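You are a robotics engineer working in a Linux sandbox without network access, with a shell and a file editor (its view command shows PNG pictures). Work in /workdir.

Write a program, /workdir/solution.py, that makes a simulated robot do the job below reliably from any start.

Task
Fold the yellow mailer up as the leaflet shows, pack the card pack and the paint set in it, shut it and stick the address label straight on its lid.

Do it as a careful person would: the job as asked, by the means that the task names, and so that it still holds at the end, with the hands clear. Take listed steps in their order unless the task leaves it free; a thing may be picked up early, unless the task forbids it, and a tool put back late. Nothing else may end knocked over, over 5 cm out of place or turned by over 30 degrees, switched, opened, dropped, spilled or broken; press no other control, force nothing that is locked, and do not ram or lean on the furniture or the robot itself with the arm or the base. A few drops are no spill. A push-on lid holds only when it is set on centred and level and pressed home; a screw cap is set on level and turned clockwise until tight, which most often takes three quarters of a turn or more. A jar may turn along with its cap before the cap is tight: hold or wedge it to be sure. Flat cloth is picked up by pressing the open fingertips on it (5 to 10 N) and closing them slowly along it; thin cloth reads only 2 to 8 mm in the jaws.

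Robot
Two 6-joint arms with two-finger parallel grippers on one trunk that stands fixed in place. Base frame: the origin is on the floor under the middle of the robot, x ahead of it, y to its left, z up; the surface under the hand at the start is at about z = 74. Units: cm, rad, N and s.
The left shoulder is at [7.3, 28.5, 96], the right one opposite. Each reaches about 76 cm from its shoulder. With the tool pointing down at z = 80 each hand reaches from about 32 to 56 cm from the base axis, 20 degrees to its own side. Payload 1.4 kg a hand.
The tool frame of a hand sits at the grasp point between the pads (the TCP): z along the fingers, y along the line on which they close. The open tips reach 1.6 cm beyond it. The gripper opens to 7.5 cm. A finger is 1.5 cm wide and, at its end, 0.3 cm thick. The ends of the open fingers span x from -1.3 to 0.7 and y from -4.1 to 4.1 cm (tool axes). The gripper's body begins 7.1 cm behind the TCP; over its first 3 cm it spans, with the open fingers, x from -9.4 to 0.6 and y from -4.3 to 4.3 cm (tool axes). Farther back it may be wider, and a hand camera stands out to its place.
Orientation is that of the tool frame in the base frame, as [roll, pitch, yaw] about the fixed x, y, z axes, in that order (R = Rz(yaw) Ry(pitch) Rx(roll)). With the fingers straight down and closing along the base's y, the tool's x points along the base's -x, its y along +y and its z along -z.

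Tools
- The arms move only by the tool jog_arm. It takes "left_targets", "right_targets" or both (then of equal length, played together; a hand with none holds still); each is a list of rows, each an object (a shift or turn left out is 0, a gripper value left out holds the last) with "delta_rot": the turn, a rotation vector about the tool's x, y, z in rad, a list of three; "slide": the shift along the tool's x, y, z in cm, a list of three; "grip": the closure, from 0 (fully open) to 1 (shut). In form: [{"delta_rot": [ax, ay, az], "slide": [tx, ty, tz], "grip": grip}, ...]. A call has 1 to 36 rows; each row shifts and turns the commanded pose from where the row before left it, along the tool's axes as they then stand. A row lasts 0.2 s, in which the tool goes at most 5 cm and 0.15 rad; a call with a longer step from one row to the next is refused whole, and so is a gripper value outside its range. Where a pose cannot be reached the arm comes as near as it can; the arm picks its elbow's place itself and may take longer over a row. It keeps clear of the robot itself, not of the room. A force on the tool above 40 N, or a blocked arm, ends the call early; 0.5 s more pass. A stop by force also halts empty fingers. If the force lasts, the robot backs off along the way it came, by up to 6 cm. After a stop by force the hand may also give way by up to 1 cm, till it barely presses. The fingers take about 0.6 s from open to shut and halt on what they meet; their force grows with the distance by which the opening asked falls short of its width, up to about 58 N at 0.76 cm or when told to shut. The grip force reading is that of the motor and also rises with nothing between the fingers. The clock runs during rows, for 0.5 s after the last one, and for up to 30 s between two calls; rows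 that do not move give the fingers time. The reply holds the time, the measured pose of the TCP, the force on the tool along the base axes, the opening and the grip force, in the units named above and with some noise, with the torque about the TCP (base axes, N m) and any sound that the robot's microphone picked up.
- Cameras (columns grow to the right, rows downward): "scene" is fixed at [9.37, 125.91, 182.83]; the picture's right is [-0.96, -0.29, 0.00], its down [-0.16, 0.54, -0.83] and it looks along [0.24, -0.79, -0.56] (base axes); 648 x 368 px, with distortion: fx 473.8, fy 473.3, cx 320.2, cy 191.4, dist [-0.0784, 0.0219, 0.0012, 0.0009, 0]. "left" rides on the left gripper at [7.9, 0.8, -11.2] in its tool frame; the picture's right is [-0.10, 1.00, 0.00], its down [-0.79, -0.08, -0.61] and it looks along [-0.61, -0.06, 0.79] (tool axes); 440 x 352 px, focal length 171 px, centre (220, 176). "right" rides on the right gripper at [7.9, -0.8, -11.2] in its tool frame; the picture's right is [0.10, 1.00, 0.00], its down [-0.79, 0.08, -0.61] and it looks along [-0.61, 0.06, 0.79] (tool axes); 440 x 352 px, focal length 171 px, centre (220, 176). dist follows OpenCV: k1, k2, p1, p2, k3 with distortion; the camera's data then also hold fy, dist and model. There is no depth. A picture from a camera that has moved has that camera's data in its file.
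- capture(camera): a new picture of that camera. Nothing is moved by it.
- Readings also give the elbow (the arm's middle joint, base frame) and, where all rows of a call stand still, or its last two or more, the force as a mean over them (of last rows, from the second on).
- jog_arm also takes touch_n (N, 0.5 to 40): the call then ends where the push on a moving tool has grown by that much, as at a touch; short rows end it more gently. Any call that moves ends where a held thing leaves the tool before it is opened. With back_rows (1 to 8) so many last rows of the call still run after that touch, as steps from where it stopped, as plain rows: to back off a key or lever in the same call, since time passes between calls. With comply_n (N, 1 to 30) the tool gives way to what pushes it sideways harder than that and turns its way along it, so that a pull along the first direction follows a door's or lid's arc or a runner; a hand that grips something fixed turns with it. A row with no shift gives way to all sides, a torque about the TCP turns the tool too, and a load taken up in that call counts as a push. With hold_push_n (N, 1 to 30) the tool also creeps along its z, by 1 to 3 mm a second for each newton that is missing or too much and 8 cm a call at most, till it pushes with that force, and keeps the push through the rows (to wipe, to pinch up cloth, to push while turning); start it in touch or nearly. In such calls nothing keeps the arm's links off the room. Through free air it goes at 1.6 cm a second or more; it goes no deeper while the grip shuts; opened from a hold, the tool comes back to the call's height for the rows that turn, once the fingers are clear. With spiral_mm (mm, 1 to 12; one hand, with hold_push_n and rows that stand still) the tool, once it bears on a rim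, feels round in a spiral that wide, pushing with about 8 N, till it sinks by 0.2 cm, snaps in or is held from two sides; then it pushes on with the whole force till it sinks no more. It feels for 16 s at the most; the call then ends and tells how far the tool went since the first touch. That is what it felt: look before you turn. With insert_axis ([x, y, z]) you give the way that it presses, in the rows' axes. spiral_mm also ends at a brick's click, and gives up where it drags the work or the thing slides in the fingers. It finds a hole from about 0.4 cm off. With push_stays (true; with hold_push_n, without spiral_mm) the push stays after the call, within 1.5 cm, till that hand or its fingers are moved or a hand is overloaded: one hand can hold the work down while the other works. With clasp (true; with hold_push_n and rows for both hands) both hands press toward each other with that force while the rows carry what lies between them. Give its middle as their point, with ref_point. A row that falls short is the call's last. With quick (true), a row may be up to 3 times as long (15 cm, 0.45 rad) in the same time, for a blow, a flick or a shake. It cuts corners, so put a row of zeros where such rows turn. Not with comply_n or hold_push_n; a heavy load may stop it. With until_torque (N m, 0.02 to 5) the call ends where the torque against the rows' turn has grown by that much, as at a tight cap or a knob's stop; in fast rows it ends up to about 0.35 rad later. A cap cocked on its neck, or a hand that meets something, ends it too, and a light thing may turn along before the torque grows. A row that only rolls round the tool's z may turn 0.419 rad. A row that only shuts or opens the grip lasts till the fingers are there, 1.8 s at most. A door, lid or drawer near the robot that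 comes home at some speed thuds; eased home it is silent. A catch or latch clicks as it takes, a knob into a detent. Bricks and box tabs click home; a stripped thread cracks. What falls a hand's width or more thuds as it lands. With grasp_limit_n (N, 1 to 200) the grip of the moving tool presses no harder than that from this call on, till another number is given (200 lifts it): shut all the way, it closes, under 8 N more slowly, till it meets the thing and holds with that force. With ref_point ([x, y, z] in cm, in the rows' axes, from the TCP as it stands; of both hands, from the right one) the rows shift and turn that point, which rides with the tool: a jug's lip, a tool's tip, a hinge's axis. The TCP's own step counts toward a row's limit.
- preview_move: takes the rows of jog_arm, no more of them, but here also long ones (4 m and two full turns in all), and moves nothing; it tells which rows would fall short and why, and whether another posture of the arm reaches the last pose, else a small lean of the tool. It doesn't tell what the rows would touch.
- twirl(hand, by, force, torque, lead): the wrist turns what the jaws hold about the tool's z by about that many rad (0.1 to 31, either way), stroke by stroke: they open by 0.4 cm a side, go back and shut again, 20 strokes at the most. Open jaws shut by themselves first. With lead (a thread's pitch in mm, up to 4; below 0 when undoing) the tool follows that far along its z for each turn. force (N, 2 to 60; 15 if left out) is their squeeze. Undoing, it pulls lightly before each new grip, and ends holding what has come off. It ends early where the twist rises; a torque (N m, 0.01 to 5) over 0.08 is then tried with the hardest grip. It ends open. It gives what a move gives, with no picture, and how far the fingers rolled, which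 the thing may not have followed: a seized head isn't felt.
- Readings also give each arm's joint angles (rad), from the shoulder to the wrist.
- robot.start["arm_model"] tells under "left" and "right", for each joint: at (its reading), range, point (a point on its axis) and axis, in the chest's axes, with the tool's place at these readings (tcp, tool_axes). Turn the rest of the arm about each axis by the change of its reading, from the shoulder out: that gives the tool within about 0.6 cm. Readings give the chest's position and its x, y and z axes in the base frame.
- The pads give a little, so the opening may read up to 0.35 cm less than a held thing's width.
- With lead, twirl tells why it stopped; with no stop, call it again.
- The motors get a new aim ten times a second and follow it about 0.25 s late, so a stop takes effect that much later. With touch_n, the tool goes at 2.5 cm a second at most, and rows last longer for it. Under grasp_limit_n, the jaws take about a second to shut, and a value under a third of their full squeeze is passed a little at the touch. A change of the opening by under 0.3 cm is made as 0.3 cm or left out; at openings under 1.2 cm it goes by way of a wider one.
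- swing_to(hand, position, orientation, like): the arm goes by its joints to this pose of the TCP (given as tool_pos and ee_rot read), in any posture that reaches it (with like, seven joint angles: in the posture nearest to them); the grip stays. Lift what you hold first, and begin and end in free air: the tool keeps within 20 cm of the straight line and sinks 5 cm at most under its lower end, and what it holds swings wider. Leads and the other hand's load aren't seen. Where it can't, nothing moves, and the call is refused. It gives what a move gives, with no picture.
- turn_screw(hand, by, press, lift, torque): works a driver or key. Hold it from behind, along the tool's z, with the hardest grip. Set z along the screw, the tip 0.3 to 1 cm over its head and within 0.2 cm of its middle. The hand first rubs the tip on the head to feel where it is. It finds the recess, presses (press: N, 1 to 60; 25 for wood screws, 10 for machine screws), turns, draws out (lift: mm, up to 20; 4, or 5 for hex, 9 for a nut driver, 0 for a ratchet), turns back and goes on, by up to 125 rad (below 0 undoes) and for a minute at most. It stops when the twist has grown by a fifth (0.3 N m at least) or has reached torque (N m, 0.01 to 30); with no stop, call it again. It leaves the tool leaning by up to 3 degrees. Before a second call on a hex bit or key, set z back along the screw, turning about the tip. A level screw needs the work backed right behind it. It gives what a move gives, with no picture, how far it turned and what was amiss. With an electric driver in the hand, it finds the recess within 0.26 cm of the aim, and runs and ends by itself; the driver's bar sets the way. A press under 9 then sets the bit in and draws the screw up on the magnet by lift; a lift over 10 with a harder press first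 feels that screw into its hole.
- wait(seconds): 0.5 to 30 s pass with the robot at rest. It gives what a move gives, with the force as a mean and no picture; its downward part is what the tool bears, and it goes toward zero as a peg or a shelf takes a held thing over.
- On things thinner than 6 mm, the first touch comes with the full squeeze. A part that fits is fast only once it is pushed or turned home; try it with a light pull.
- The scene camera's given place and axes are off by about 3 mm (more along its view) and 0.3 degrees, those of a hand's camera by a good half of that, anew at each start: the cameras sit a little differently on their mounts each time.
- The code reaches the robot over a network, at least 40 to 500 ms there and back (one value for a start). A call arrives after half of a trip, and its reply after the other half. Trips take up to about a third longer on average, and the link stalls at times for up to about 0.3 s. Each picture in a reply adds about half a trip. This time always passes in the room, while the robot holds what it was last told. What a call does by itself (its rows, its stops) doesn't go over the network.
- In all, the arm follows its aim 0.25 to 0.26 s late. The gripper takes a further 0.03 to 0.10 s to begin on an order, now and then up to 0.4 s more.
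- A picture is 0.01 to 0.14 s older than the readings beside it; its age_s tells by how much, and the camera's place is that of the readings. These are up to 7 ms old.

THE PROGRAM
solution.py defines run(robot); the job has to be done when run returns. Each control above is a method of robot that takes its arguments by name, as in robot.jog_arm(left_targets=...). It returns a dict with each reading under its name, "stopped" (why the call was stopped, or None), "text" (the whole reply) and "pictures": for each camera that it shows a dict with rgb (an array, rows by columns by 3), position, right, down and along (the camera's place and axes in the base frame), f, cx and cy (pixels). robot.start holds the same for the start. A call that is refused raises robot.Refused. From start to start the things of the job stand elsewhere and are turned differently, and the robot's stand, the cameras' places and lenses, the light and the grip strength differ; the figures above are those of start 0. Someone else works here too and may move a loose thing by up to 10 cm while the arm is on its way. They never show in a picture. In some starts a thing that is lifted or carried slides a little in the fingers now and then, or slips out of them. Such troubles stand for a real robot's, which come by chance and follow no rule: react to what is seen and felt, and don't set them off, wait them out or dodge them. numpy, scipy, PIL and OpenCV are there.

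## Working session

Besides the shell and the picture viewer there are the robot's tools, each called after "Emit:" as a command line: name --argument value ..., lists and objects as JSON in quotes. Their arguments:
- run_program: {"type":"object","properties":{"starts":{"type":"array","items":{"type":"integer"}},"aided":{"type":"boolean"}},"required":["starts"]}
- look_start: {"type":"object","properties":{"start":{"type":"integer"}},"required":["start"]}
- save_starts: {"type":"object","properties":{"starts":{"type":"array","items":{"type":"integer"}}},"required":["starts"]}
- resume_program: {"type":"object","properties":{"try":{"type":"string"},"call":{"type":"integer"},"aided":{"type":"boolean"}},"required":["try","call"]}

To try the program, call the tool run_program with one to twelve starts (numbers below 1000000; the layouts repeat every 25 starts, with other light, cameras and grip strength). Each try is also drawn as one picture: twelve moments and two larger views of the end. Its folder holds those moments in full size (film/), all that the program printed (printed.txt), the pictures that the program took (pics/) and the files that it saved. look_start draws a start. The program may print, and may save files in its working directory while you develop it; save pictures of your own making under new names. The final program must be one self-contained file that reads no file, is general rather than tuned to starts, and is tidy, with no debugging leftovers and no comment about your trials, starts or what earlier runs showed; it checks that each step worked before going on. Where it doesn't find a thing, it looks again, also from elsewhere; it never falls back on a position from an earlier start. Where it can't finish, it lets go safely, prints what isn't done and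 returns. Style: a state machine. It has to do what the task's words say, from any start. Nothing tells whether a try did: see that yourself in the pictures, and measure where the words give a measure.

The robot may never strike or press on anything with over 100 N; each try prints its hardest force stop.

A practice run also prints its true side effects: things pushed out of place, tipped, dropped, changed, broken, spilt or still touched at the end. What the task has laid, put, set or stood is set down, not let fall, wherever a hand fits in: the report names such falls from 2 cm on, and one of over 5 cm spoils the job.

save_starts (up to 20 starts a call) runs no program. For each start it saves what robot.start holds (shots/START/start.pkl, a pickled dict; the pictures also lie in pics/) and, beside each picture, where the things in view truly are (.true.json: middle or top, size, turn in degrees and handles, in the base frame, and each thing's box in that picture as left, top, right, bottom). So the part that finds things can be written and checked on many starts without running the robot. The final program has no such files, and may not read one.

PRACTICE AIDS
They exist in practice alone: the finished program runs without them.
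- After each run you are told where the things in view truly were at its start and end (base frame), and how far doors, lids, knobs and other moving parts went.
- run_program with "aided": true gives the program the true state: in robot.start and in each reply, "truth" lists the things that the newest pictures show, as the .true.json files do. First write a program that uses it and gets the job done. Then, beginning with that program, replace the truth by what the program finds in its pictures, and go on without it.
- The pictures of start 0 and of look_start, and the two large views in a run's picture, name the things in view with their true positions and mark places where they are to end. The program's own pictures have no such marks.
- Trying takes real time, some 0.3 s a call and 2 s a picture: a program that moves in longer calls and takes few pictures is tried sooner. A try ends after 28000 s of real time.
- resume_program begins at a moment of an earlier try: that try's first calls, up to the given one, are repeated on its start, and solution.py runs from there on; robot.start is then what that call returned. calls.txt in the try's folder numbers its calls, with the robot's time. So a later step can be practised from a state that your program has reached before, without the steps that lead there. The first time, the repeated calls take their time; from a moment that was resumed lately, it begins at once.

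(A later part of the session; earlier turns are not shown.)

```bash
cd /workdir; wc -l src/*.py; cat src/c_watch.py
```

```text
   331 src/a_geo.py
   318 src/b_arm.py
   384 src/c_see.py
   102 src/c_spot.py
   233 src/c_watch.py
   514 src/d_fold.py
   151 src/e_pack.py
   106 src/f_label.py
   443 src/g_job.py
  2582 total


# ---------------------------------------------------------------- keeping the map

Shot = namedtuple('Shot', 'hand q picture')
GOODS = ('card pack', 'paint set')
BOARD, FEEDER, LID_TOP = vec(13, 21, 1.1), vec(12, 14.4, 7.5), 6.3
FINGERTIP = 1.5    # the hand's model leaves this much out, so low things are mapped that much higher
WORK_AREA = (GRID[..., 0] > 18) & (GRID[..., 0] < 68)


class Looker(Arms):
    """Calibrates the arms and keeps track of the mailer, the goods and the label."""

    def __init__(self, robot):
        super().__init__(robot)
        self.things = {}          # poses of the goods and the label while they lie about
        self.aboard = {}          # their poses in the mailer's frame once they are in it or on it
        self.carried = {}         # for a hand: what it carries, the tool's pose in that thing's frame, and where from
        self.bent = set()         # flaps that have been worked on
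        self.locked = set()       # flaps that the tabs hold
        self.astray = set()       # things that are no longer where the map has them
        self.seen, self.doubts = self.mailer, np.zeros(len(NAMES))
        self.views, self.table_edge = [], 0

    def shoot(self, hand):
        """A picture from a hand's camera, less the colour cast that shows on the grey gripper; burnt-out white stays white."""
        picture = dict(self.robot.capture(camera=hand.name)['pictures'][hand.name])
        grey = picture['rgb'][275:350, 175:265].mean((0, 1)) + 1
        hand.casts.append(grey / grey[1])
        unburnt = ramp(picture['rgb'].min(-1, keepdims=True).astype(float), 250, 200)
        picture['rgb'] = np.clip(picture['rgb'] / np.median(hand.casts, 0) ** unburnt + 0.5, 0, 255).astype(np.uint8)
        return Shot(hand, inverse(hand.side, camera_of(picture) @ inv(hand.mount))[0], picture)

    @staticmethod
    def view(shot):
        hand = shot.hand
        load, doubt = (hand.load, (0.012, 0.35)) if hand.target.push.any() else (0, (0.004, 0.1))
        return View(shot.picture, camera_pose(hand.side, shot.q, hand.errors, hand.mount, load), doubt)

    def scene_view(self):
        picture = self.robot.capture(camera='scene')['pictures']['scene']
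        return View(picture, camera_of(picture), (0.01, 1.0))

    def viewpoints(self, hand, points, height, xs, ys):
        """Free tool poses over a stretch of the table, and the share of some points that the camera sees from each."""
        draw = self.random.uniform
        poses = np.array([tip_at(aim(vec(draw(-0.1, 1), draw(-0.9, 0.4) * hand.side, -1), turn(Z, draw(-100, 100)) @ -X),
                                 (draw(*xs), draw(*sorted(ys)), TABLE + height + draw(0, 4))) for _ in range(500)])
        poses = poses[hand.room(poses) > 2]
        self.expect(len(poses), 'nowhere to look from')
        partner = self.other(hand).balls()
        poses = poses[self.clearance(hand, poses, 0, self.mailer.frames, partner=partner) > 3.5]
        self.expect(len(poses), 'nowhere to look from')
        right, down, ahead = np.moveaxis(apply(np.linalg.inv(poses @ hand.mount), points), -1, 0)
        shown = (np.abs(right) < 1.15 * ahead) & (np.abs(down) < 0.9 * ahead) & ((down < 0) | (np.abs(right) > 0.7 * ahead))
        for row, eye in zip(shown, (poses @ hand.mount)[:, :3, 3]):
            rays = np.linspace(points, eye, 10)[1:].reshape(-1, 3)
            row &= in_sight(self.mailer, eye, points) & np.all((cdist(rays, partner) > RADII + 0.5).all(1).reshape(9, -1), 0)
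        return poses, shown.mean(1)

    # -- calibrating on the flat mailer

    def tour(self, hand, count, height, shots):
        """Add pictures of the mailer from postures unlike those of the pictures so far."""
        corners = apply(self.mailer.frames, CORNERS[:, :4]).reshape(-1, 3)
        poses, shares = self.viewpoints(hand, corners, height, (30, 52), (-6 * hand.side, 20 * hand.side))
        poses, weights = poses[shares >= min(0.5, np.median(shares))], vec(1.5, 1.5, 1.5, 1, 1, 0.7)
        for _ in range(count):
            used = [shot.q * weights for shot in shots if shot.hand is hand]
            self.travel(hand, poses[cdist(inverse(hand.side, poses)[0] * weights, used).min(1).argmax()], 0)
            shots.append(self.shoot(hand))
        self.park(hand)

    def fit_arms(self, shots, passes):
        """Calibrate both arms. Gives the share of the pictures that agree with the result."""
        for rough in passes:
            sightings = [sighting(shot.hand.side, shot.q, shot.hand.mount, self.view(shot), self.mailer, rough) for shot in shots]
            sightings = [s for s in sightings if s]
            self.expect(len(sightings) > 0.6 * len(shots), 'the mailer does not lie where it did')
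            place, errors, misfits = fit_errors(sightings, self.mailer.place, {side: hand.errors for side, hand in self.hands.items()})
            self.mailer = self.seen = Mailer(place)
            for side, hand in self.hands.items():
                hand.errors = errors[side]
                hand.target = hand.target._replace(pose=true_pose(side, hand.wanted_q, hand.errors))
        self.views = [self.view(shot) for shot in shots]
        return np.sum(misfits < 3) / len(shots)

    # -- the mailer

    def spreads(self):
        """How far each flap may be from where it is expected; one that is locked or was never bent stays so."""
        def spread(name, doubt):
            if name in self.locked:
                return 1
            if kind(name) in ('base', 'rim'):
                return 0.1
            if {'lid': 'tuck' if self.locked else 'back'}.get(name, name) not in self.bent:
                return 1
            return max(8 if abs(self.mailer.angles[name] - self.seen.angles[name]) > 3 else 5, min(doubt, 20))

        return np.array([spread(*pair) for pair in zip(NAMES, self.doubts)])

    def glance(self, hand):
        """A view from a hand that takes no notice of the goods or the label."""
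        view = self.view(self.shoot(hand))
        poses = [*self.things.items(), *((name, self.mailer.place @ M) for name, M in self.aboard.items()),
                 *((name, hand.pose @ inv(grip)) for hand, (name, grip, _) in self.carried.items())]
        shapes = [apply(M, solid(SIZES[name] + vec(0.8, 0.8, 0.3))) for name, M in poses
                  if name != 'label' or M[2, 3] < TABLE + LID_TOP + 0.5]
        view.ignore(np.reshape(shapes, (-1, 8, 3)))
        return view

    def interpret(self, guess, former, spreads):
        """Update the mailer from the last pictures, seeking round about if it does not fit them."""
        mailer, doubts = track(self.views, guess, former, spreads)
        fit = agreement(self.views, mailer)
        if fit < 0.15:
            spots = guess.place[:2, 3] + list(product((-7, 0, 7), repeat=2))
            moved = search(self.views, guess, spots, yaw_of(guess.place) + vec(-30, -15, 0, 15, 30))
            again = track(self.views, moved, former, spreads)
            if agreement(self.views, again[0]) > max(fit + 0.1, 0.1):
                (mailer, doubts), fit = again, 0.1
        self.expect(fit > -0.22, 'the mailer does not look as it should')
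        self.mailer, self.seen, self.doubts = mailer, mailer, doubts

    def look(self, thorough=False):
        """Update the map from both hands' cameras; if `thorough`, look again while a flap's angle is in doubt."""
        beliefs = self.mailer, self.seen, self.spreads()
        self.views = [self.glance(hand) for hand in self.hands.values()]
        self.interpret(*beliefs)
        for name, M in self.things.items():
            share = presence(self.views, name, self.mailer, M)
            if share is not None and share < 0.12:
                self.astray.add(name)
        for _ in range(2 * thorough):
            if self.doubts.max() < 9:
                return
            name = NAMES[self.doubts.argmax()]
            index = NAMES.index(name)
            points = np.vstack([apply(self.mailer.but({name: state.angles[name]}).frames[index], MARK[OWNER == index][::5])
                                for state in (self.mailer, *beliefs[:2])])
            self.views.append(self.peek(points, [hand for hand in self.hands.values() if not hand.busy], 9))
            self.interpret(*beliefs)

    def peek(self, points, hands, height):
        """Go with one of some hands to where its camera sees most of some points."""
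        (x, y, _), options = points.mean(0), []
        for hand in hands:
            with suppress(Trouble):
                poses, shares = self.viewpoints(hand, points, height, (min(x, 48) - 9, x + 12), (y - 16, y + 16))
                far = np.linalg.norm((poses @ hand.mount)[:, :3, 3] - points.mean(0), axis=1)
                merits = shares - np.abs(far - 20) / 60 - 0.3 * poses[:, 2, 2] - np.linalg.norm(poses[:, :3, 3] - hand.pose[:3, 3], axis=1) / 200
                options.append((merits.max(), hand, poses[merits.argmax()]))
        self.expect(options, 'nowhere to look from')
        _, hand, M = max(options, key=lambda option: option[0])
        self.travel(hand, M, 0)
        return self.glance(hand)

    # -- the goods and the label

    def levels(self, name, point):
        """Heights of what a thing might lie on at a point, the likeliest first."""
        if np.all(np.abs(apply(inv(self.mailer.place), point)[:2]) < (9.3, 5.9)):
            return [TABLE + (LID_TOP if name == 'label' else CARD)]
        if name == 'label':
            return [TABLE + FEEDER[2]]
        on_board = 'board' in self.obstacles and outside(self.obstacles['board'], vec(*point[:2], TABLE + 0.5)) < 0
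        return [TABLE + BOARD[2]] + [TABLE] * (not on_board)

    def notice(self, name, expected=None):
        """A thing's pose in the last pictures, and whether that is certain. Half a view confirms an expected pose."""
        z = self.levels(name, vec(0, 0, 0) if expected is None else expected[:3, 3])[0]
        share, M = spot(self.views, name, self.mailer, z, WORK_AREA, expected)
        if share < 0.25:
            return None, False
        levels = self.levels(name, M[:3, 3])
        near = np.linalg.norm(GRID[..., :2] - M[:2, 3], axis=-1) < 8
        found = [(share, M) if level == z else spot(self.views, name, self.mailer, level, near, M) for level in levels]
        share, M = found[np.argmax([share - 0.06 * rank for rank, (share, _) in enumerate(found)])]
        if M is None:
            return None, False
        if abs(wrap(yaw_of(M) - (-90 if expected is None else yaw_of(expected)))) > 90:
            M = M @ pose(turn(Z, 180))
        return M, share > 0.62 or share > 0.4 and expected is not None and np.all(np.less(distance(M, expected), (1.5, 0.15)))

    def seek(self, name, expected=None):
        """Find a thing and put it on the map, looking from other viewpoints if need be."""
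        hint = expected
        for attempt in range(10):
            M, certain = self.notice(name, expected)
            if certain:
                return self.note(name, M)
            hint = M if hint is None else hint
            guess = (hint, M, hint, None, M)[attempt % 5]
            if guess is None:
                guess = flat_pose(*self.random.uniform((28, -45), (52, 45)), 0)
            hand = self.hands[1 if guess[1, 3] > 0 else -1]
            self.park(self.other(hand))
            points = apply(guess, solid(vec(14, 14, 0))[::2])
            self.views = self.views[-1:] + [self.peek(np.r_[points, apply(guess, solid(SIZES[name])[1::2])], [hand], 13)]
        raise Trouble('the %s is not to be seen' % name)

    def confirm(self, name):
        """See that a thing lies where the map has it, and find it if it does not."""
        share = presence(self.views, name, self.mailer, self.things[name])
        if share is None or share < 0.55:
            self.seek(name, self.things[name])

    def note(self, name, M):
        """Put a thing on the map, with the feeder or the board that it lies on."""
        self.things[name] = M
        self.astray.discard(name)
        if name != 'label':
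            self.obstacles[name] = block(M, SIZES[name])
        elif M[2, 3] > TABLE + FEEDER[2] - 0.1:
            self.obstacles['feeder'] = block(M @ pose(None, (0, 2.6, -FEEDER[2])), FEEDER + (0.8, 0.8, 0.3))
        if all(item in self.things for item in GOODS):
            first, second = (self.things[item][:3, 3] for item in GOODS)
            x, y, z = second - first
            if abs(np.hypot(x, y) - 10) < 1.5 and abs(z) < 0.5 or 'board' not in self.obstacles:
                middle = flat_pose(*(first + second)[:2] / 2, np.degrees(np.arctan2(-x, y)), TABLE - 3)
                self.obstacles['board'] = block(middle, BOARD + (3 + FINGERTIP) * Z)

    def survey(self):
        """Map the table's free stretch, the feeder, the goods and the board that they lie on."""
        views = self.views
        for name in SIZES:
            self.views = views
            self.seek(name, self.things.get(name))
        self.table_edge, far = free_table(views)
        self.obstacles['leaflet'] = block(flat_pose(far + 11, 0, 0), (22, 200, 30))
        self.obstacles.pop('unseen', None)
```

```bash
cd /workdir; cat src/d_fold.py
```

```text
# ---------------------------------------------------------------- working flaps

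# A way to do something: the hand, its (pose, opening, mailer) at key moments, its settings, its cost.
Way = namedtuple('Way', 'hand keys settings cost')
WIDTH = {name: ((outline - crease[:2]) @ away[:2]).max() for name, (_, crease, away, outline) in PANELS.items()}
INSET, ROOT, GAPE, FLIPPED = 1.0, 1.5, 4.6, 21
ALONG = {'front': (-4.5, 4.5, -7, 7), 'back ear': (0, 1, -1), 'inner': (0, 2, -2)}    # where to take hold of a flap
SIDE_PARTS = ('outer', 'rim', 'inner', 'front ear', 'back ear')
SPRUNG_BACK = (52, 40, 62)    # outer wall, rim and inner wall after a roll, unless the tabs hold them
HEEL, LOOSE = vec(0.6, 0, -7.2), 1.3    # the heel in the tool's frame; an opening that does not squeeze a side wall
WALL_HOLDS = [(3.4, 48), (2, 48), (0.8, 48), (2, 42), (0.2, 42), (3.4, 55), (1.6, 55)]    # place along the wall, slant
LENGTH = {name: np.ptp(outline @ away[1::-1]) for name, (_, _, away, outline) in PANELS.items()}
YIELD = 0.0135    # N m that bend one centimetre of a crease for good


def span(begin, end, step):
    return np.linspace(begin, end, int(abs(end - begin) / step) + 2)


def unfold(mailer, story):
    """The states that a list of changes (flap angles, or 'place') leads through."""
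    for change in story:
        mailer = mailer.but(change)
        yield mailer


def between(a, b, t):
    return Mailer(blend(a.place, b.place, t), {name: a.angles[name] * (1 - t) + b.angles[name] * t for name in NAMES})


def milestones(mailer, story):
    """The states of a story from its start on, with one more between every two."""
    states = [mailer, *unfold(mailer, story)]
    return states + [between(a, b, 0.5) for a, b in zip(states, states[1:])]


def outward(flap):
    """The direction off a flap's outer face, but level where that would lead down."""
    return unit(np.maximum(-flap[:3, 2], (-1, -1, 0)))


def bearing(M, opening, force):
    """Target that bears down with the heel of the hand."""
    return Target(M, opening, np.r_[-force * Z, np.cross(M[:3, :3] @ HEEL / 100, -force * Z)])


def hover(M, height=5.5):
    """A pose drawn back a little along the fingers, and raised."""
    return shifted(back_off(M, 3), height * Z)


def grasp(name, stance, depth):
    """Tool pose in a flap's frame with so much of the flap between the fingers."""
    along, slant, facing = stance
    R = turn(X, -90) @ turn(Y, slant) @ aim(-Z, facing * X)
    return tip_at(R, (along, max(WIDTH[name] - depth, ROOT) + 0.6 * abs(sind(slant)), 0))


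class Folder(Looker):
    """The ways of getting hold of a flap and bending it."""

    rests = None    # where the creases would spring back to while a flap is held
    setbacks = 0    # how often the present state has failed; it makes a choice less strict and less fixed

    def choose(self, ways, touching, what, partner=None):
        """The way with the most room for its cost; room beyond 2 cm counts for little.

        The other arm is taken to be parked, unless it is busy or its way is given as `partner`."""
        def score(room, cost):
            return np.minimum(np.minimum(room, 1.6 + 0.2 * room), 2.8) - cost - 2 * (room < 0)

        best, best_score, least = None, -np.inf, -0.25 * self.setbacks
        for hand in dict.fromkeys(way.hand for way in ways):
            mine = [way for way in ways if way.hand is hand]
            other = self.other(hand)
            balls = other.balls(None if other.busy else other.parking) if partner is None else partner
            poses = np.array([[key[0] for key in way.keys] for way in mine])
            costs = np.array([way.cost for way in mine]) + self.random.uniform(0, 0.3 * self.setbacks, len(mine))
            rooms = hand.room(poses).min(1)
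            order = np.argsort(-score(rooms, costs), kind='stable')
            for i in range(0, len(order), 12):
                some = [k for k in order[i:i + 12] if rooms[k] > least and score(rooms[k], costs[k]) > best_score]
                if not some:
                    continue
                keys = [key for k in some for key in mine[k].keys]
                gaps = self.clearance(hand, poses[some].reshape(-1, 4, 4), np.array([key[1] for key in keys]),
                                      np.array([key[2].frames for key in keys]), touching, balls)
                for k, room in zip(some, np.minimum(rooms[some], gaps.reshape(len(some), -1).min(1))):
                    if room > least and score(room, costs[k]) > best_score:
                        best, best_score = mine[k], score(room, costs[k])
        if best is None:
            raise NoRoom('no room to ' + what)
        return best._replace(cost=2.8 - best_score)

    def arrive(self, way):
        """Bring a hand to the first pose of a way and look at the mailer from there."""
        other = self.other(way.hand)
        self.expect(not self.astray, 'something has been moved')
        if not other.busy:
            self.park(other)
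        self.travel(way.hand, *way.keys[0][:2])
        before = self.mailer.place
        self.look()
        shift, angle = distance(before, self.mailer.place)
        self.expect(shift < 2 and angle < 0.12, 'the mailer has moved')
        self.expect(not self.astray, 'something has been moved')
        self.bent.update(name for name in NAMES if np.ptp([key[2].angles[name] for key in way.keys]) > 3)

    # -- raising a flap from the table

    def astride(self, name, stance, inset, lean, opening):
        """Jaws astride a crease, one fingertip on the card `inset` inside it, leaning inward about that tip."""
        along, slant, facing = stance
        frame = self.mailer.flap(name, 0)
        R = frame[:3, :3] @ turn(X, lean) @ turn(Y, slant) @ aim(-Z, facing * X)
        return tip_at(R, apply(frame, (along, -inset, CARD / 2 + 0.4 * abs(sind(slant)))), facing * opening / 2)

    def pinning(self, name, stance, inset, lean, opening, force=18):
        return pressing(self.astride(name, stance, inset, lean, opening), opening, -force * Z, stance[2] * opening / 2)

    def plan_flip(self, name):
        ways = []
        for lean in (48, 42, 36, 30):
            raised = self.mailer.but({name: lean})
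            for stance in product(ALONG[kind(name)], (0, 12, -12, 25, -25), (1, -1)):
                at = partial(self.astride, name, stance, INSET, opening=OPEN)
                keys = [(shifted(at(0), 5 * Z), OPEN, self.mailer), (at(0), OPEN, self.mailer), (at(lean), OPEN, raised)]
                cost = abs(stance[1]) * LENGTH[name] / 320 + (48 - lean) / 12
                ways += [Way(hand, keys, (stance, lean), cost) for hand in self.hands.values()]
        return self.choose(ways, ['table', name], 'flip a flap')

    def flip(self, name, way, dip):
        """Pin the card with one finger, catch the flap's edge with the other and tip the hand over.

        The hand begins `dip` degrees the other way, so that the outer finger bears on the table."""
        hand, (stance, lean) = way.hand, way.settings
        rest = self.mailer.angles[name]
        inset = INSET if rest > 8 else min(INSET, (OPEN - WIDTH[name]) / 2 + 0.1)
        at = partial(self.pinning, name, stance, inset)
        reach = WIDTH[name] * cosd(rest) + inset
        asked = reach - 2.4
        self.move(hand, Target(shifted(at(-3, OPEN).pose, 0.7 * Z), OPEN))
        self.settle(hand)
        self.move(hand, at(-3, OPEN, force=0), at(-dip, OPEN), speed=0.7)
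        self.play({hand: [at(-dip, reach)._replace(opening=asked)]}, grasp_limit_n=13)
        self.clench(hand)
        caught = hand.opening
        self.play({hand: [at(a, max(caught - a / 35, asked))._replace(opening=asked) for a in span(-1, lean, 3.5)]})
        hand.target = hand.target._replace(opening=hand.opening)
        self.move(hand, at(lean - 12, OPEN, force=4), Target(shifted(at(5, OPEN).pose, 5 * Z)), spin=0.14)
        self.mailer = self.mailer.but({name: max(rest + 8, FLIPPED)})

    def clench(self, hand):
        """Wait until closing jaws stand still."""
        for _ in range(4):
            before = hand.opening
            self.wait(0.5)
            if abs(hand.opening - before) < 0.06:
                return

    # -- pinching a flap that stands off the table

    def around(self, name, stance, depth, angle):
        """Half-open jaws, set for a flap at `angle`, round its edge as it stands.

        Gives the pose clear of the edge, the pose with the outer finger on it, and how deep it is in the jaws."""
        flap = self.mailer.flap(name, angle)
        edge = apply(self.mailer.flap(name), (0, WIDTH[name], -CARD / 2))
        depth = min(depth, (edge[2] - TABLE - 0.35 - 0.6 * abs(sind(stance[1]))) / max(flap[2, 1], 0.1))
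        M = shifted(flap @ grasp(name, stance, depth), edge - apply(flap, (0, WIDTH[name], -GAPE / 2)))
        gap = GAPE / 2 - min((angle - self.mailer.angles[name]) / 30, 1.1)
        return shifted(M, gap * outward(flap)), M, depth

    def plan_pinch(self, name, hands, alongs, stories, depth=2.4, slants=(0, 12, -12, 25, -25), bends=(0, 18, 35, 47, 57)):
        """A stance in which to pinch a flap, and then to lead it through one of the stories."""
        ways = []
        for bend in (0,) if name in self.locked else bends:
            angle = self.mailer.angles[name] + bend
            plots = [milestones(self.mailer.but({name: angle}), story) for story in stories]
            for stance in product(alongs, slants, (1, -1)):
                M, _, deep = self.around(name, stance, depth, angle)
                hold = grasp(name, stance, deep)
                for rank, states in enumerate(plots):
                    keys = [(back_off(M, deep + 3.5), GAPE, self.mailer), (M, GAPE, self.mailer)]
                    keys += [(state.flap(name) @ hold, CARD, state) for state in states]
                    cost = abs(stance[1]) / 60 + (bend / 50) ** 2 + 0.4 * rank
                    ways += [Way(hand, keys, (stance, depth, angle, stories[rank]), cost) for hand in hands]
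        return self.choose(ways, ['table', name], 'pinch a flap')

    def pinch(self, name, way):
        hand, (stance, depth, angle, _) = way.hand, way.settings
        self.arrive(way)
        clear, M, depth = self.around(name, stance, depth, angle)
        self.move(hand, back_off(clear, depth + 2), clear)
        self.settle(hand, 0.2)
        flap, bend = self.mailer.flap(name, angle), max(angle - self.mailer.angles[name], 0)
        near = depth * np.tan(np.radians(bend)) + 0.6
        closed = shifted(M, (near - GAPE) / 2 * flap[:3, 2])
        self.move(hand, M, Target(closed, near), speed=0.6)
        self.move(hand, Target(shifted(closed, bend / 80 * outward(flap)), 0), grasp_limit_n=12)
        self.rests = dict(self.mailer.angles)
        self.mailer = self.mailer.but({name: angle})
        self.grip(hand, name, grasp(name, stance, depth))

    # -- leading a pinched flap

    def grip(self, hand, name, hold):
        M = self.mailer.flap(name) @ hold
        self.move(hand, Target(M, 0), speed=0.7, grasp_limit_n=45)
        self.clench(hand)
        self.expect(0.12 < hand.opening < 0.8, 'the flap is not between the fingers')
        hand.busy = name, hold

    def bending(self, mailer, name, point, press):
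        """Force and moment at a point of a flap that keep its creases bent.

        With `press`, the flap also has to hold the mailer down with that force."""
        screws, moments = [], []
        while name != 'base':
            angle, frame = mailer.angles[name], mailer.flap(name)
            give = 7 + 0.42 * abs(angle)
            self.rests[name] = np.clip(self.rests[name], angle - give, angle + give)
            if name[0] != 'rim':
                screws.append(np.r_[np.cross(frame[:3, 0], point - frame[:3, 3]) / 100, frame[:3, 0]])
                moments.append(YIELD * LENGTH[name] * (angle - self.rests[name]) / give)
            name = PANELS[name][0]
        down = vec(0, 0, -press, 0, 0, 0)
        scale = vec(0.3, 0.3, 0, 0.04, 0.04, 0.04) if press else np.repeat((1, 0.04), 3)
        return down + scale * np.linalg.lstsq(np.array(screws) * scale, moments - np.array(screws) @ down, rcond=0.05)[0]

    def lead(self, hand, story, press=0):
        """Take the pinched flap through a story."""
        name, hold = hand.busy
        targets = []
        for state in unfold(self.mailer, story):
            shift, angle = distance(self.mailer.flap(name) @ hold, state.flap(name) @ hold)
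            for t in span(0, 1, 1 / (max(angle / 0.07, shift / 1.2) + 0.1))[1:]:
                now = between(self.mailer, state, t)
                M = now.flap(name) @ hold
                targets.append(Target(M, 0, self.bending(now, name, M[:3, 3], press)))
            self.mailer = state
        self.move(hand, *targets)

    def relax(self, hand, names, press=0):
        """Ease the creases back to where they will rest, as far as the arm has room."""
        (held, hold), rested = hand.busy, self.mailer.but({name: self.rests[name] for name in names})
        for share in (1, 0.75, 0.5, 0.25, 0):
            state = between(self.mailer, rested, share)
            if self.leeway(hand, (state.flap(held) @ hold)[None], CARD, state) > 0.3:
                break
        self.lead(hand, [state.angles], press)
        self.mailer = rested

    def let_go(self, hand):
        M, hand.busy = hand.target.pose, None
        self.move(hand, Target(M, 0), Target(M, 3), Target(M, 3))
        self.withdraw(hand, M)

    # -- dragging the mailer

    def crowding(self, places, margin):
        """How badly the mailer would lack a margin from what stands round it, at each of some places."""
        allowance = {'table': 99, 'trunk': 6, 'leaflet': margin - 0.7, 'feeder': -0.2 * margin}
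        room = np.min([outside(obstacle, GRID + (TABLE + 0.5) * Z) + allowance.get(name, 0)
                       for name, obstacle in self.obstacles.items()], 0)
        frames, marks = inv(self.mailer.place) @ self.mailer.frames, np.flatnonzero(ON_CREASE < 0)[::4]
        outline = np.r_[apply(frames[OWNER[marks]], MARK[marks, None])[:, 0], np.unique(apply(frames, CORNERS).reshape(-1, 3), axis=0)]
        cells = np.moveaxis(apply(places, outline)[..., :2] - GRID[0, 0, :2], -1, 0)
        lack = np.maximum(margin - map_coordinates(room, cells, order=1, mode='nearest', prefilter=False), 0) ** 2
        sides = [lack[..., outline[:, 0] * side > 0].max(-1) for side in (1, -1)]
        return sum(sides) + 3 * np.maximum(self.table_edge + 5.5 + 4 * min(margin, 0) - places[..., 0, 3], 0) ** 2

    def work_places(self):
        """Places for the mailer that differ from one another, the most promising first."""
        options = np.array(list(product(np.arange(34, 47), np.arange(-14, 15), np.arange(-120, -59, 5))), float)
        places = flat_pose(*options.T)
        costs = np.sum(((options - (39.5, 0, -90)) / (1.5, 5, 9)) ** 2, 1) + 0.4 * self.crowding(places, 3.5) + 9 * self.crowding(places, 0.5)
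        for _ in range(16):
            best = costs.argmin()
            yield places[best]
            costs[np.all(np.abs(options - options[best]) < (1.5, 2.5, 7), 1)] = np.inf

    def slide_path(self, goal):
        """Places through which the mailer can slide to a goal."""
        origin, steps = vec(*goal[:2, 3], yaw_of(goal)) - (14, 24, 180), vec(2, 2, 10)
        cells = np.moveaxis(np.indices((17, 25, 37)), 0, -1)
        places = flat_pose(*np.moveaxis(origin + steps * cells, -1, 0))
        tolls = np.array([self.crowding(layer, 1.5) for layer in places])
        moves = np.linalg.norm(np.moveaxis(np.indices((3, 3, 3)) - 1, 0, -1), axis=-1)
        to_go = np.where(np.all(cells == (7, 12, 18), -1), 0, 1e6)
        for _ in range(45):
            to_go = np.minimum(to_go, grey_erosion(to_go, structure=-moves, mode='nearest') + tolls)
        here = vec(*self.mailer.place[:2, 3], origin[2] + (yaw_of(self.mailer.place) - origin[2]) % 360)
        cell, path = np.clip(np.round((here - origin) / steps), 0, cells[-1, -1, -1]).astype(int), []
        while to_go[tuple(cell)] > 0:
            costs = np.pad(to_go, 1, constant_values=1e7)[tuple(slice(i, i + 3) for i in cell)] + moves + 1e7 * (moves == 0)
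            cell = cell + np.unravel_index(costs.argmin(), moves.shape) - 1
            path.append(places[tuple(cell)])
        return path[::-2][::-1] or [goal]

    def plan_drag(self, name, path):
        """A pinch on a flap that takes the mailer along as much of a path as it can."""
        counts = sorted({int(np.ceil(len(path) * share)) for share in (1, 0.7, 0.45, 0.2)}, reverse=True)
        stories = [[{'place': M} for M in path[:n] + path[n - 1:n] * (len(path) - n)] for n in counts]
        way = self.plan_pinch(name, self.hands.values(), ALONG[kind(name)][:2], stories)
        return way._replace(cost=way.cost + 2 * np.mean([step['place'] is not M for step, M in zip(way.settings[-1], path)]))

    def imagine(self, mailer, plan, *arguments):
        """The way that a planning method would give with the mailer in another state, or None."""
        real, self.mailer = self.mailer, mailer
        try:
            return plan(*arguments)
        except NoRoom:
            return None
        finally:
            self.mailer = real

    # -- holding the mailer down

    def plan_hold(self, hand, beside=None):
        """The heel on a finished side wall, or else shut fingers on the base, out of the way that the other hand will go."""
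        side, partner, states = -hand.side, None, [self.mailer]
        if beside:
            poses, openings, mailers = zip(*beside.keys)
            partner, states = arm_balls(side, np.array(poses), np.array(openings)), states + list(mailers[::-2])
        if ('outer', side) in self.locked:
            touching, opening = [*product(SIDE_PARTS, [side]), 'table'], 3
            holds = [(self.over_wall(side, LOOSE, y, 0, slant), abs(slant - 48) / 20) for y, slant in WALL_HOLDS]
        else:
            touching, opening = ['table'], 0
            holds = [(tip_at(aim(vec(ahead, inward * side, -1), turn(Z, roll) @ -X), apply(self.mailer.place, (x * side, y, 0.4))),
                      np.hypot(ahead, inward - 0.6) + 0.1 * x)
                     for x, y, ahead, inward, roll in product((3, 5.5), (-1, 2.2), (0, 0.3, 0.6), (0.3, 0.6, 0.9), range(-90, 91, 30))]
        ways = [Way(hand, [(hover(M), opening, self.mailer)] + [(shifted(M, opening / 3 * Z), opening, state) for state in states],
                    inv(self.mailer.place) @ M, cost) for M, cost in holds]
        return self.choose(ways, touching, 'hold the mailer down', partner=partner)

    def steadied(self, hand, plan, *arguments):
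        """A way for a hand from a planning method, with the other hand holding the mailer clear of it."""
        holder = self.other(hand)
        holding, holder.busy = holder.busy, None
        try:
            beside = plan(*arguments)
        finally:
            holder.busy = holding
        if holding:
            with suppress(NoRoom):
                way = plan(*arguments)
                if way.cost < beside.cost + 0.4:
                    return way
            self.lift_off(holder)
        try:
            way = self.plan_hold(holder, beside)
        except NoRoom:
            way = self.plan_hold(holder)
        self.arrive(way)
        M = self.mailer.place @ way.settings
        self.move(holder, hover(M, 4.5), hover(M, 0.7), shifted(M, 0.7 * Z), speed=1.5)
        self.hold(holder, M)
        return plan(*arguments)

    def hold(self, hand, M):
        """Press with shut fingers, or with open ones astride a wall; a squeeze would lever its tabs out."""
        if hand.target.opening:
            self.move(hand, Target(shifted(M, 0.4 * Z), LOOSE), Target(M, LOOSE), bearing(M, LOOSE, 14), loose=True)
        else:
            self.move(hand, M, pressing(M, 0, -16 * Z), loose=True, grasp_limit_n=12)
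        hand.busy = True

    def lift_off(self, hand):
        if hand.busy:
            (M, opening, _), hand.busy = hand.target, None
            gape = Target(M, 3 * (hand.opening > 0.5))
            self.move(hand, Target(M, opening), gape, gape, hover(M, 0.7), hover(M), loose=True)

    # -- sweeping a flap round with shut fingers

    def behind(self, mailer, name, stance, spot):
        """Shut fingers that just touch the outer face of a flap, their tips near a spot of it."""
        flap, index, (pointing, lean, roll) = mailer.flap(name), NAMES.index(name), stance
        away = outward(flap)
        R = aim(pointing - lean * away, turn(Z, roll) @ -X)
        upright = abs(flap[2, 0]) < 0.5
        radius = spot[1] - 0.06 * max(90 - mailer.angles[name], 0) * upright
        M, shifts = tip_at(R, apply(flap, (spot[0], radius, 0))), np.arange(0, 8, 0.05)
        balls = apply(M, HAND_BALLS[:FINGERS, :3]) + shifts[:, None, None] * away
        gaps = panel_gaps(mailer.frames[index], balls, index)[:, 0] - RADII[:FINGERS]
        return shifted(M, shifts[gaps.min(1) < 0].max(initial=0) * away)

    def swept(self, name, angle):
        """The mailer with a flap pushed to an angle; a wall gives a little when its ear is pushed."""
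        parent = PANELS[name][0]
        give = np.clip((angle - 90) / 60, 0, 1) * {'base': 0, 'lid': 12 + self.mailer.angles['lid']}.get(parent, 8)
        return self.mailer.but({name: angle, parent: self.mailer.angles[parent] - give})

    def plan_sweep(self, name, hand, angle, spot):
        """An ear jams on the table if its wall is pushed over, so the fingers lean to touch it low down."""
        lean = 0.42 * (kind(name) == 'front ear' and 'front' not in self.locked)
        states = [self.swept(name, a) for a in np.linspace(self.mailer.angles[name] - 14, angle, 5)]
        ways = []
        for ahead, inward, roll in product((0, 0.2, 0.4, 0.6), (0, 0.2, 0.4, 0.6), range(-90, 91, 30)):
            stance = vec(ahead, -inward * hand.side, -1), lean, roll
            keys = [(self.behind(state, name, stance, spot), 0, state) for state in states]
            halfway = [self.swept(name, a) for a in (40, 70, 95) if lean]
            stand_off = max((-apply(inv(state.flap(name)) @ self.behind(state, name, stance, spot), TIP * Z)[2]
                             for state in halfway), default=0)
            ways.append(Way(hand, [(shifted(keys[0][0], 5 * Z), 0, self.mailer)] + keys, (stance, spot, angle),
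                            np.hypot(ahead, inward - 0.2) + (6 * max(stand_off - 0.4, 0) if lean else 0.6 * abs(sind(roll)))))
        return self.choose(ways, [name, 'table'], 'sweep a flap round')

    def sweep(self, name, way):
        hand, (stance, spot, angle) = way.hand, way.settings
        self.arrive(way)
        begin = self.mailer.angles[name]
        rest = max(0.58 * angle, begin)

        def at(a, rest):
            state = self.swept(name, a)
            force = YIELD * LENGTH[name] * np.clip((a - rest) / (7 + 0.42 * a), 0, 1) / spot[1] * 100
            return pressing(self.behind(state, name, stance, spot), 0, force * state.flap(name)[:3, 2])

        start = at(begin - 14, begin)
        self.move(hand, shifted(start.pose, 4 * Z), start, *(at(a, begin) for a in span(begin, angle, 12)))
        self.wait(1)
        self.move(hand, *(at(a, rest) for a in span(angle, rest - 12, 18)[1:]), shifted(at(rest - 12, rest).pose, 6 * Z))

    # -- rolling a side wall over

    def cup(self, side, outer, bent, lean, slack, slant, y):
        """Jaws round a side wall: one fingertip on the inner wall, the other `slack` cm outside the outer wall."""
        rim = np.clip((bent - 135) * 1.3, 0, 90)
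        mailer = self.mailer.but({('outer', side): outer, ('rim', side): rim, ('inner', side): bent - rim})
        R = mailer.flap(('outer', side), 0)[:3, :3] @ turn(X, -lean) @ turn(Y, slant * side) @ aim(-Z, side * X)
        touch = apply(mailer.flap(('inner', side)), (-y * side, 3.5, -CARD / 2))
        corner, across = mailer.flap(('rim', side))[:3, 3], side * R[:, 1]
        normal = -mailer.flap(('outer', side))[:3, 2]
        opening = max(across @ (touch - corner), normal @ (corner - touch) / -(normal @ across)) + CARD / 2 + slack
        opening = np.clip(opening, 0.6, OPEN)
        return tip_at(R, touch, side * opening / 2), opening, mailer

    def cup_path(self, side, stance, step):
        (slant, lean), outer = stance, self.mailer.angles['outer', side]
        bent = self.mailer.angles['rim', side] + self.mailer.angles['inner', side]
        stages = np.array([(outer, bent - 22, lean, 1.5, slant, 0.5), (outer + 10, 88, lean, 0.6, slant, 0.5),
                           (74, 96, lean, 0, slant, 0.5), (89, 100, min(lean, 42), 0, slant, 0.5),
                           (89, 130, 24, 0, max(slant, 40), 1), (89, 150, 8, 0, max(slant, 44), 1.5)])
        keys = [self.cup(side, *(a * (1 - t) + b * t)) for a, b in zip(stages, stages[1:]) for t in np.arange(0, 1, step)]
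        return [(back_off(keys[0][0], 5), keys[0][1], self.mailer)] + keys + [self.cup(side, *stages[-1])]

    def over_wall(self, side, opening, y, lift=0, slant=48):
        """Jaws deep over a rolled wall, the outer finger on it and the hand's heel `lift` cm over the rim."""
        z = 7.17 + lift + (HEEL[2] - TIP + 0.1) * cosd(slant) + HEEL[0] * sind(slant)
        R = self.mailer.flap(('outer', side), 0)[:3, :3] @ turn(Y, slant * side) @ aim(-Z, side * X)
        return tip_at(R, apply(self.mailer.place, (side * (9.45 - opening / 2), y, z)))

    def plan_roll(self, hand, side):
        ways = []
        for stance in product((20, 28, 35, 42), (50, 42, 35)):
            keys = self.cup_path(side, stance, 1)
            keys.append((self.over_wall(side, 2.5, 3.4, 1.7), 2.5, keys[-1][2]))
            ways.append(Way(hand, keys, stance, abs(stance[0] - 35) / 50 + (50 - stance[1]) / 15))
        return self.choose(ways, ['table', *product(SIDE_PARTS, [side])], 'roll a side wall')

    def follow(self, hand, keys):
        """Take the fingertips along a path against the card's spring, pushing harder where they lag."""
        self.move(hand, *(Target(*key[:2]) for key in keys[:2]), grasp_limit_n=200)
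        self.settle(hand, 0.2)
        force = np.zeros(3)
        for i in range(2, len(keys), 2):
            self.move(hand, *(pressing(M, opening, force) for M, opening, _ in keys[i:i + 2]), loose=True)
            lag = apply(hand.target.pose, TIP * Z) - hand.tip()
            self.expect(np.linalg.norm(lag) < 2.6, 'the card does not give way')
            force = np.clip(force + 2 * lag, (-3, -3, -7), (3, 3, 2))

    def roll(self, side, way):
        """Stand the outer wall up, fold the inner wall down over the ears and squeeze it till the rim gives."""
        hand = way.hand
        self.arrive(way)
        self.follow(hand, self.cup_path(side, way.settings, 0.25))
        hand.busy = True
        self.mailer = self.mailer.but(dict(zip(product(SIDE_PARTS, [side]), SPRUNG_BACK)))
        for _ in range(8):
            self.move(hand, *[pressing(self.over_wall(side, 1, 1.5, 1.8), 0, -5 * Z)] * 4, loose=True)
            if hand.opening < 1.05:
                return
        raise Trouble('the side wall does not close')

    def seat(self, hand, side):
        """Bend the rim with the heel of the hand, squeeze the tabs over their slots and press them in."""
        def press(opening, most):
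            self.jaws(hand, opening)
            for _ in range(8):
                if -hand.target.push[2] < most - 2 and self.clicks == clicks:
                    self.play({hand: [bearing(M, opening, min(8 - hand.target.push[2], most))]})
            self.wait(0.5)

        clicks = self.clicks
        self.move(hand, Target(hand.pose, hand.opening), Target(hand.pose, 1.7), loose=True)
        for most, y, aside in ((26, 3.4, 0.3), (29, 3.4, -0.4), (31, 4.3, 0.3), (31, 3.4, -0.8), (32, 4.3, -0.4), (32, 2.6, 0)):
            M = shifted(self.over_wall(side, 1, y), aside * side * self.mailer.place[:3, 0])
            self.move(hand, Target(shifted(M, 1.4 * Z), 3.4), bearing(M, 3.4, 2), speed=0.6, loose=True)
            press(3.4, most)
            M = shifted(M, (0.3 - aside) * side * self.mailer.place[:3, 0])
            self.move(hand, bearing(M, 3.4, 1), loose=True)
            for opening in (1.02, 0, 1.6):
                if self.clicks == clicks:
                    press(opening, most)
                    self.expect(hand.opening > 0.5, 'the side wall is not between the fingers')
            self.move(hand, Target(M, 1.6), loose=True)
            if self.clicks > clicks:
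                return
        raise Trouble('the tabs do not click')
```

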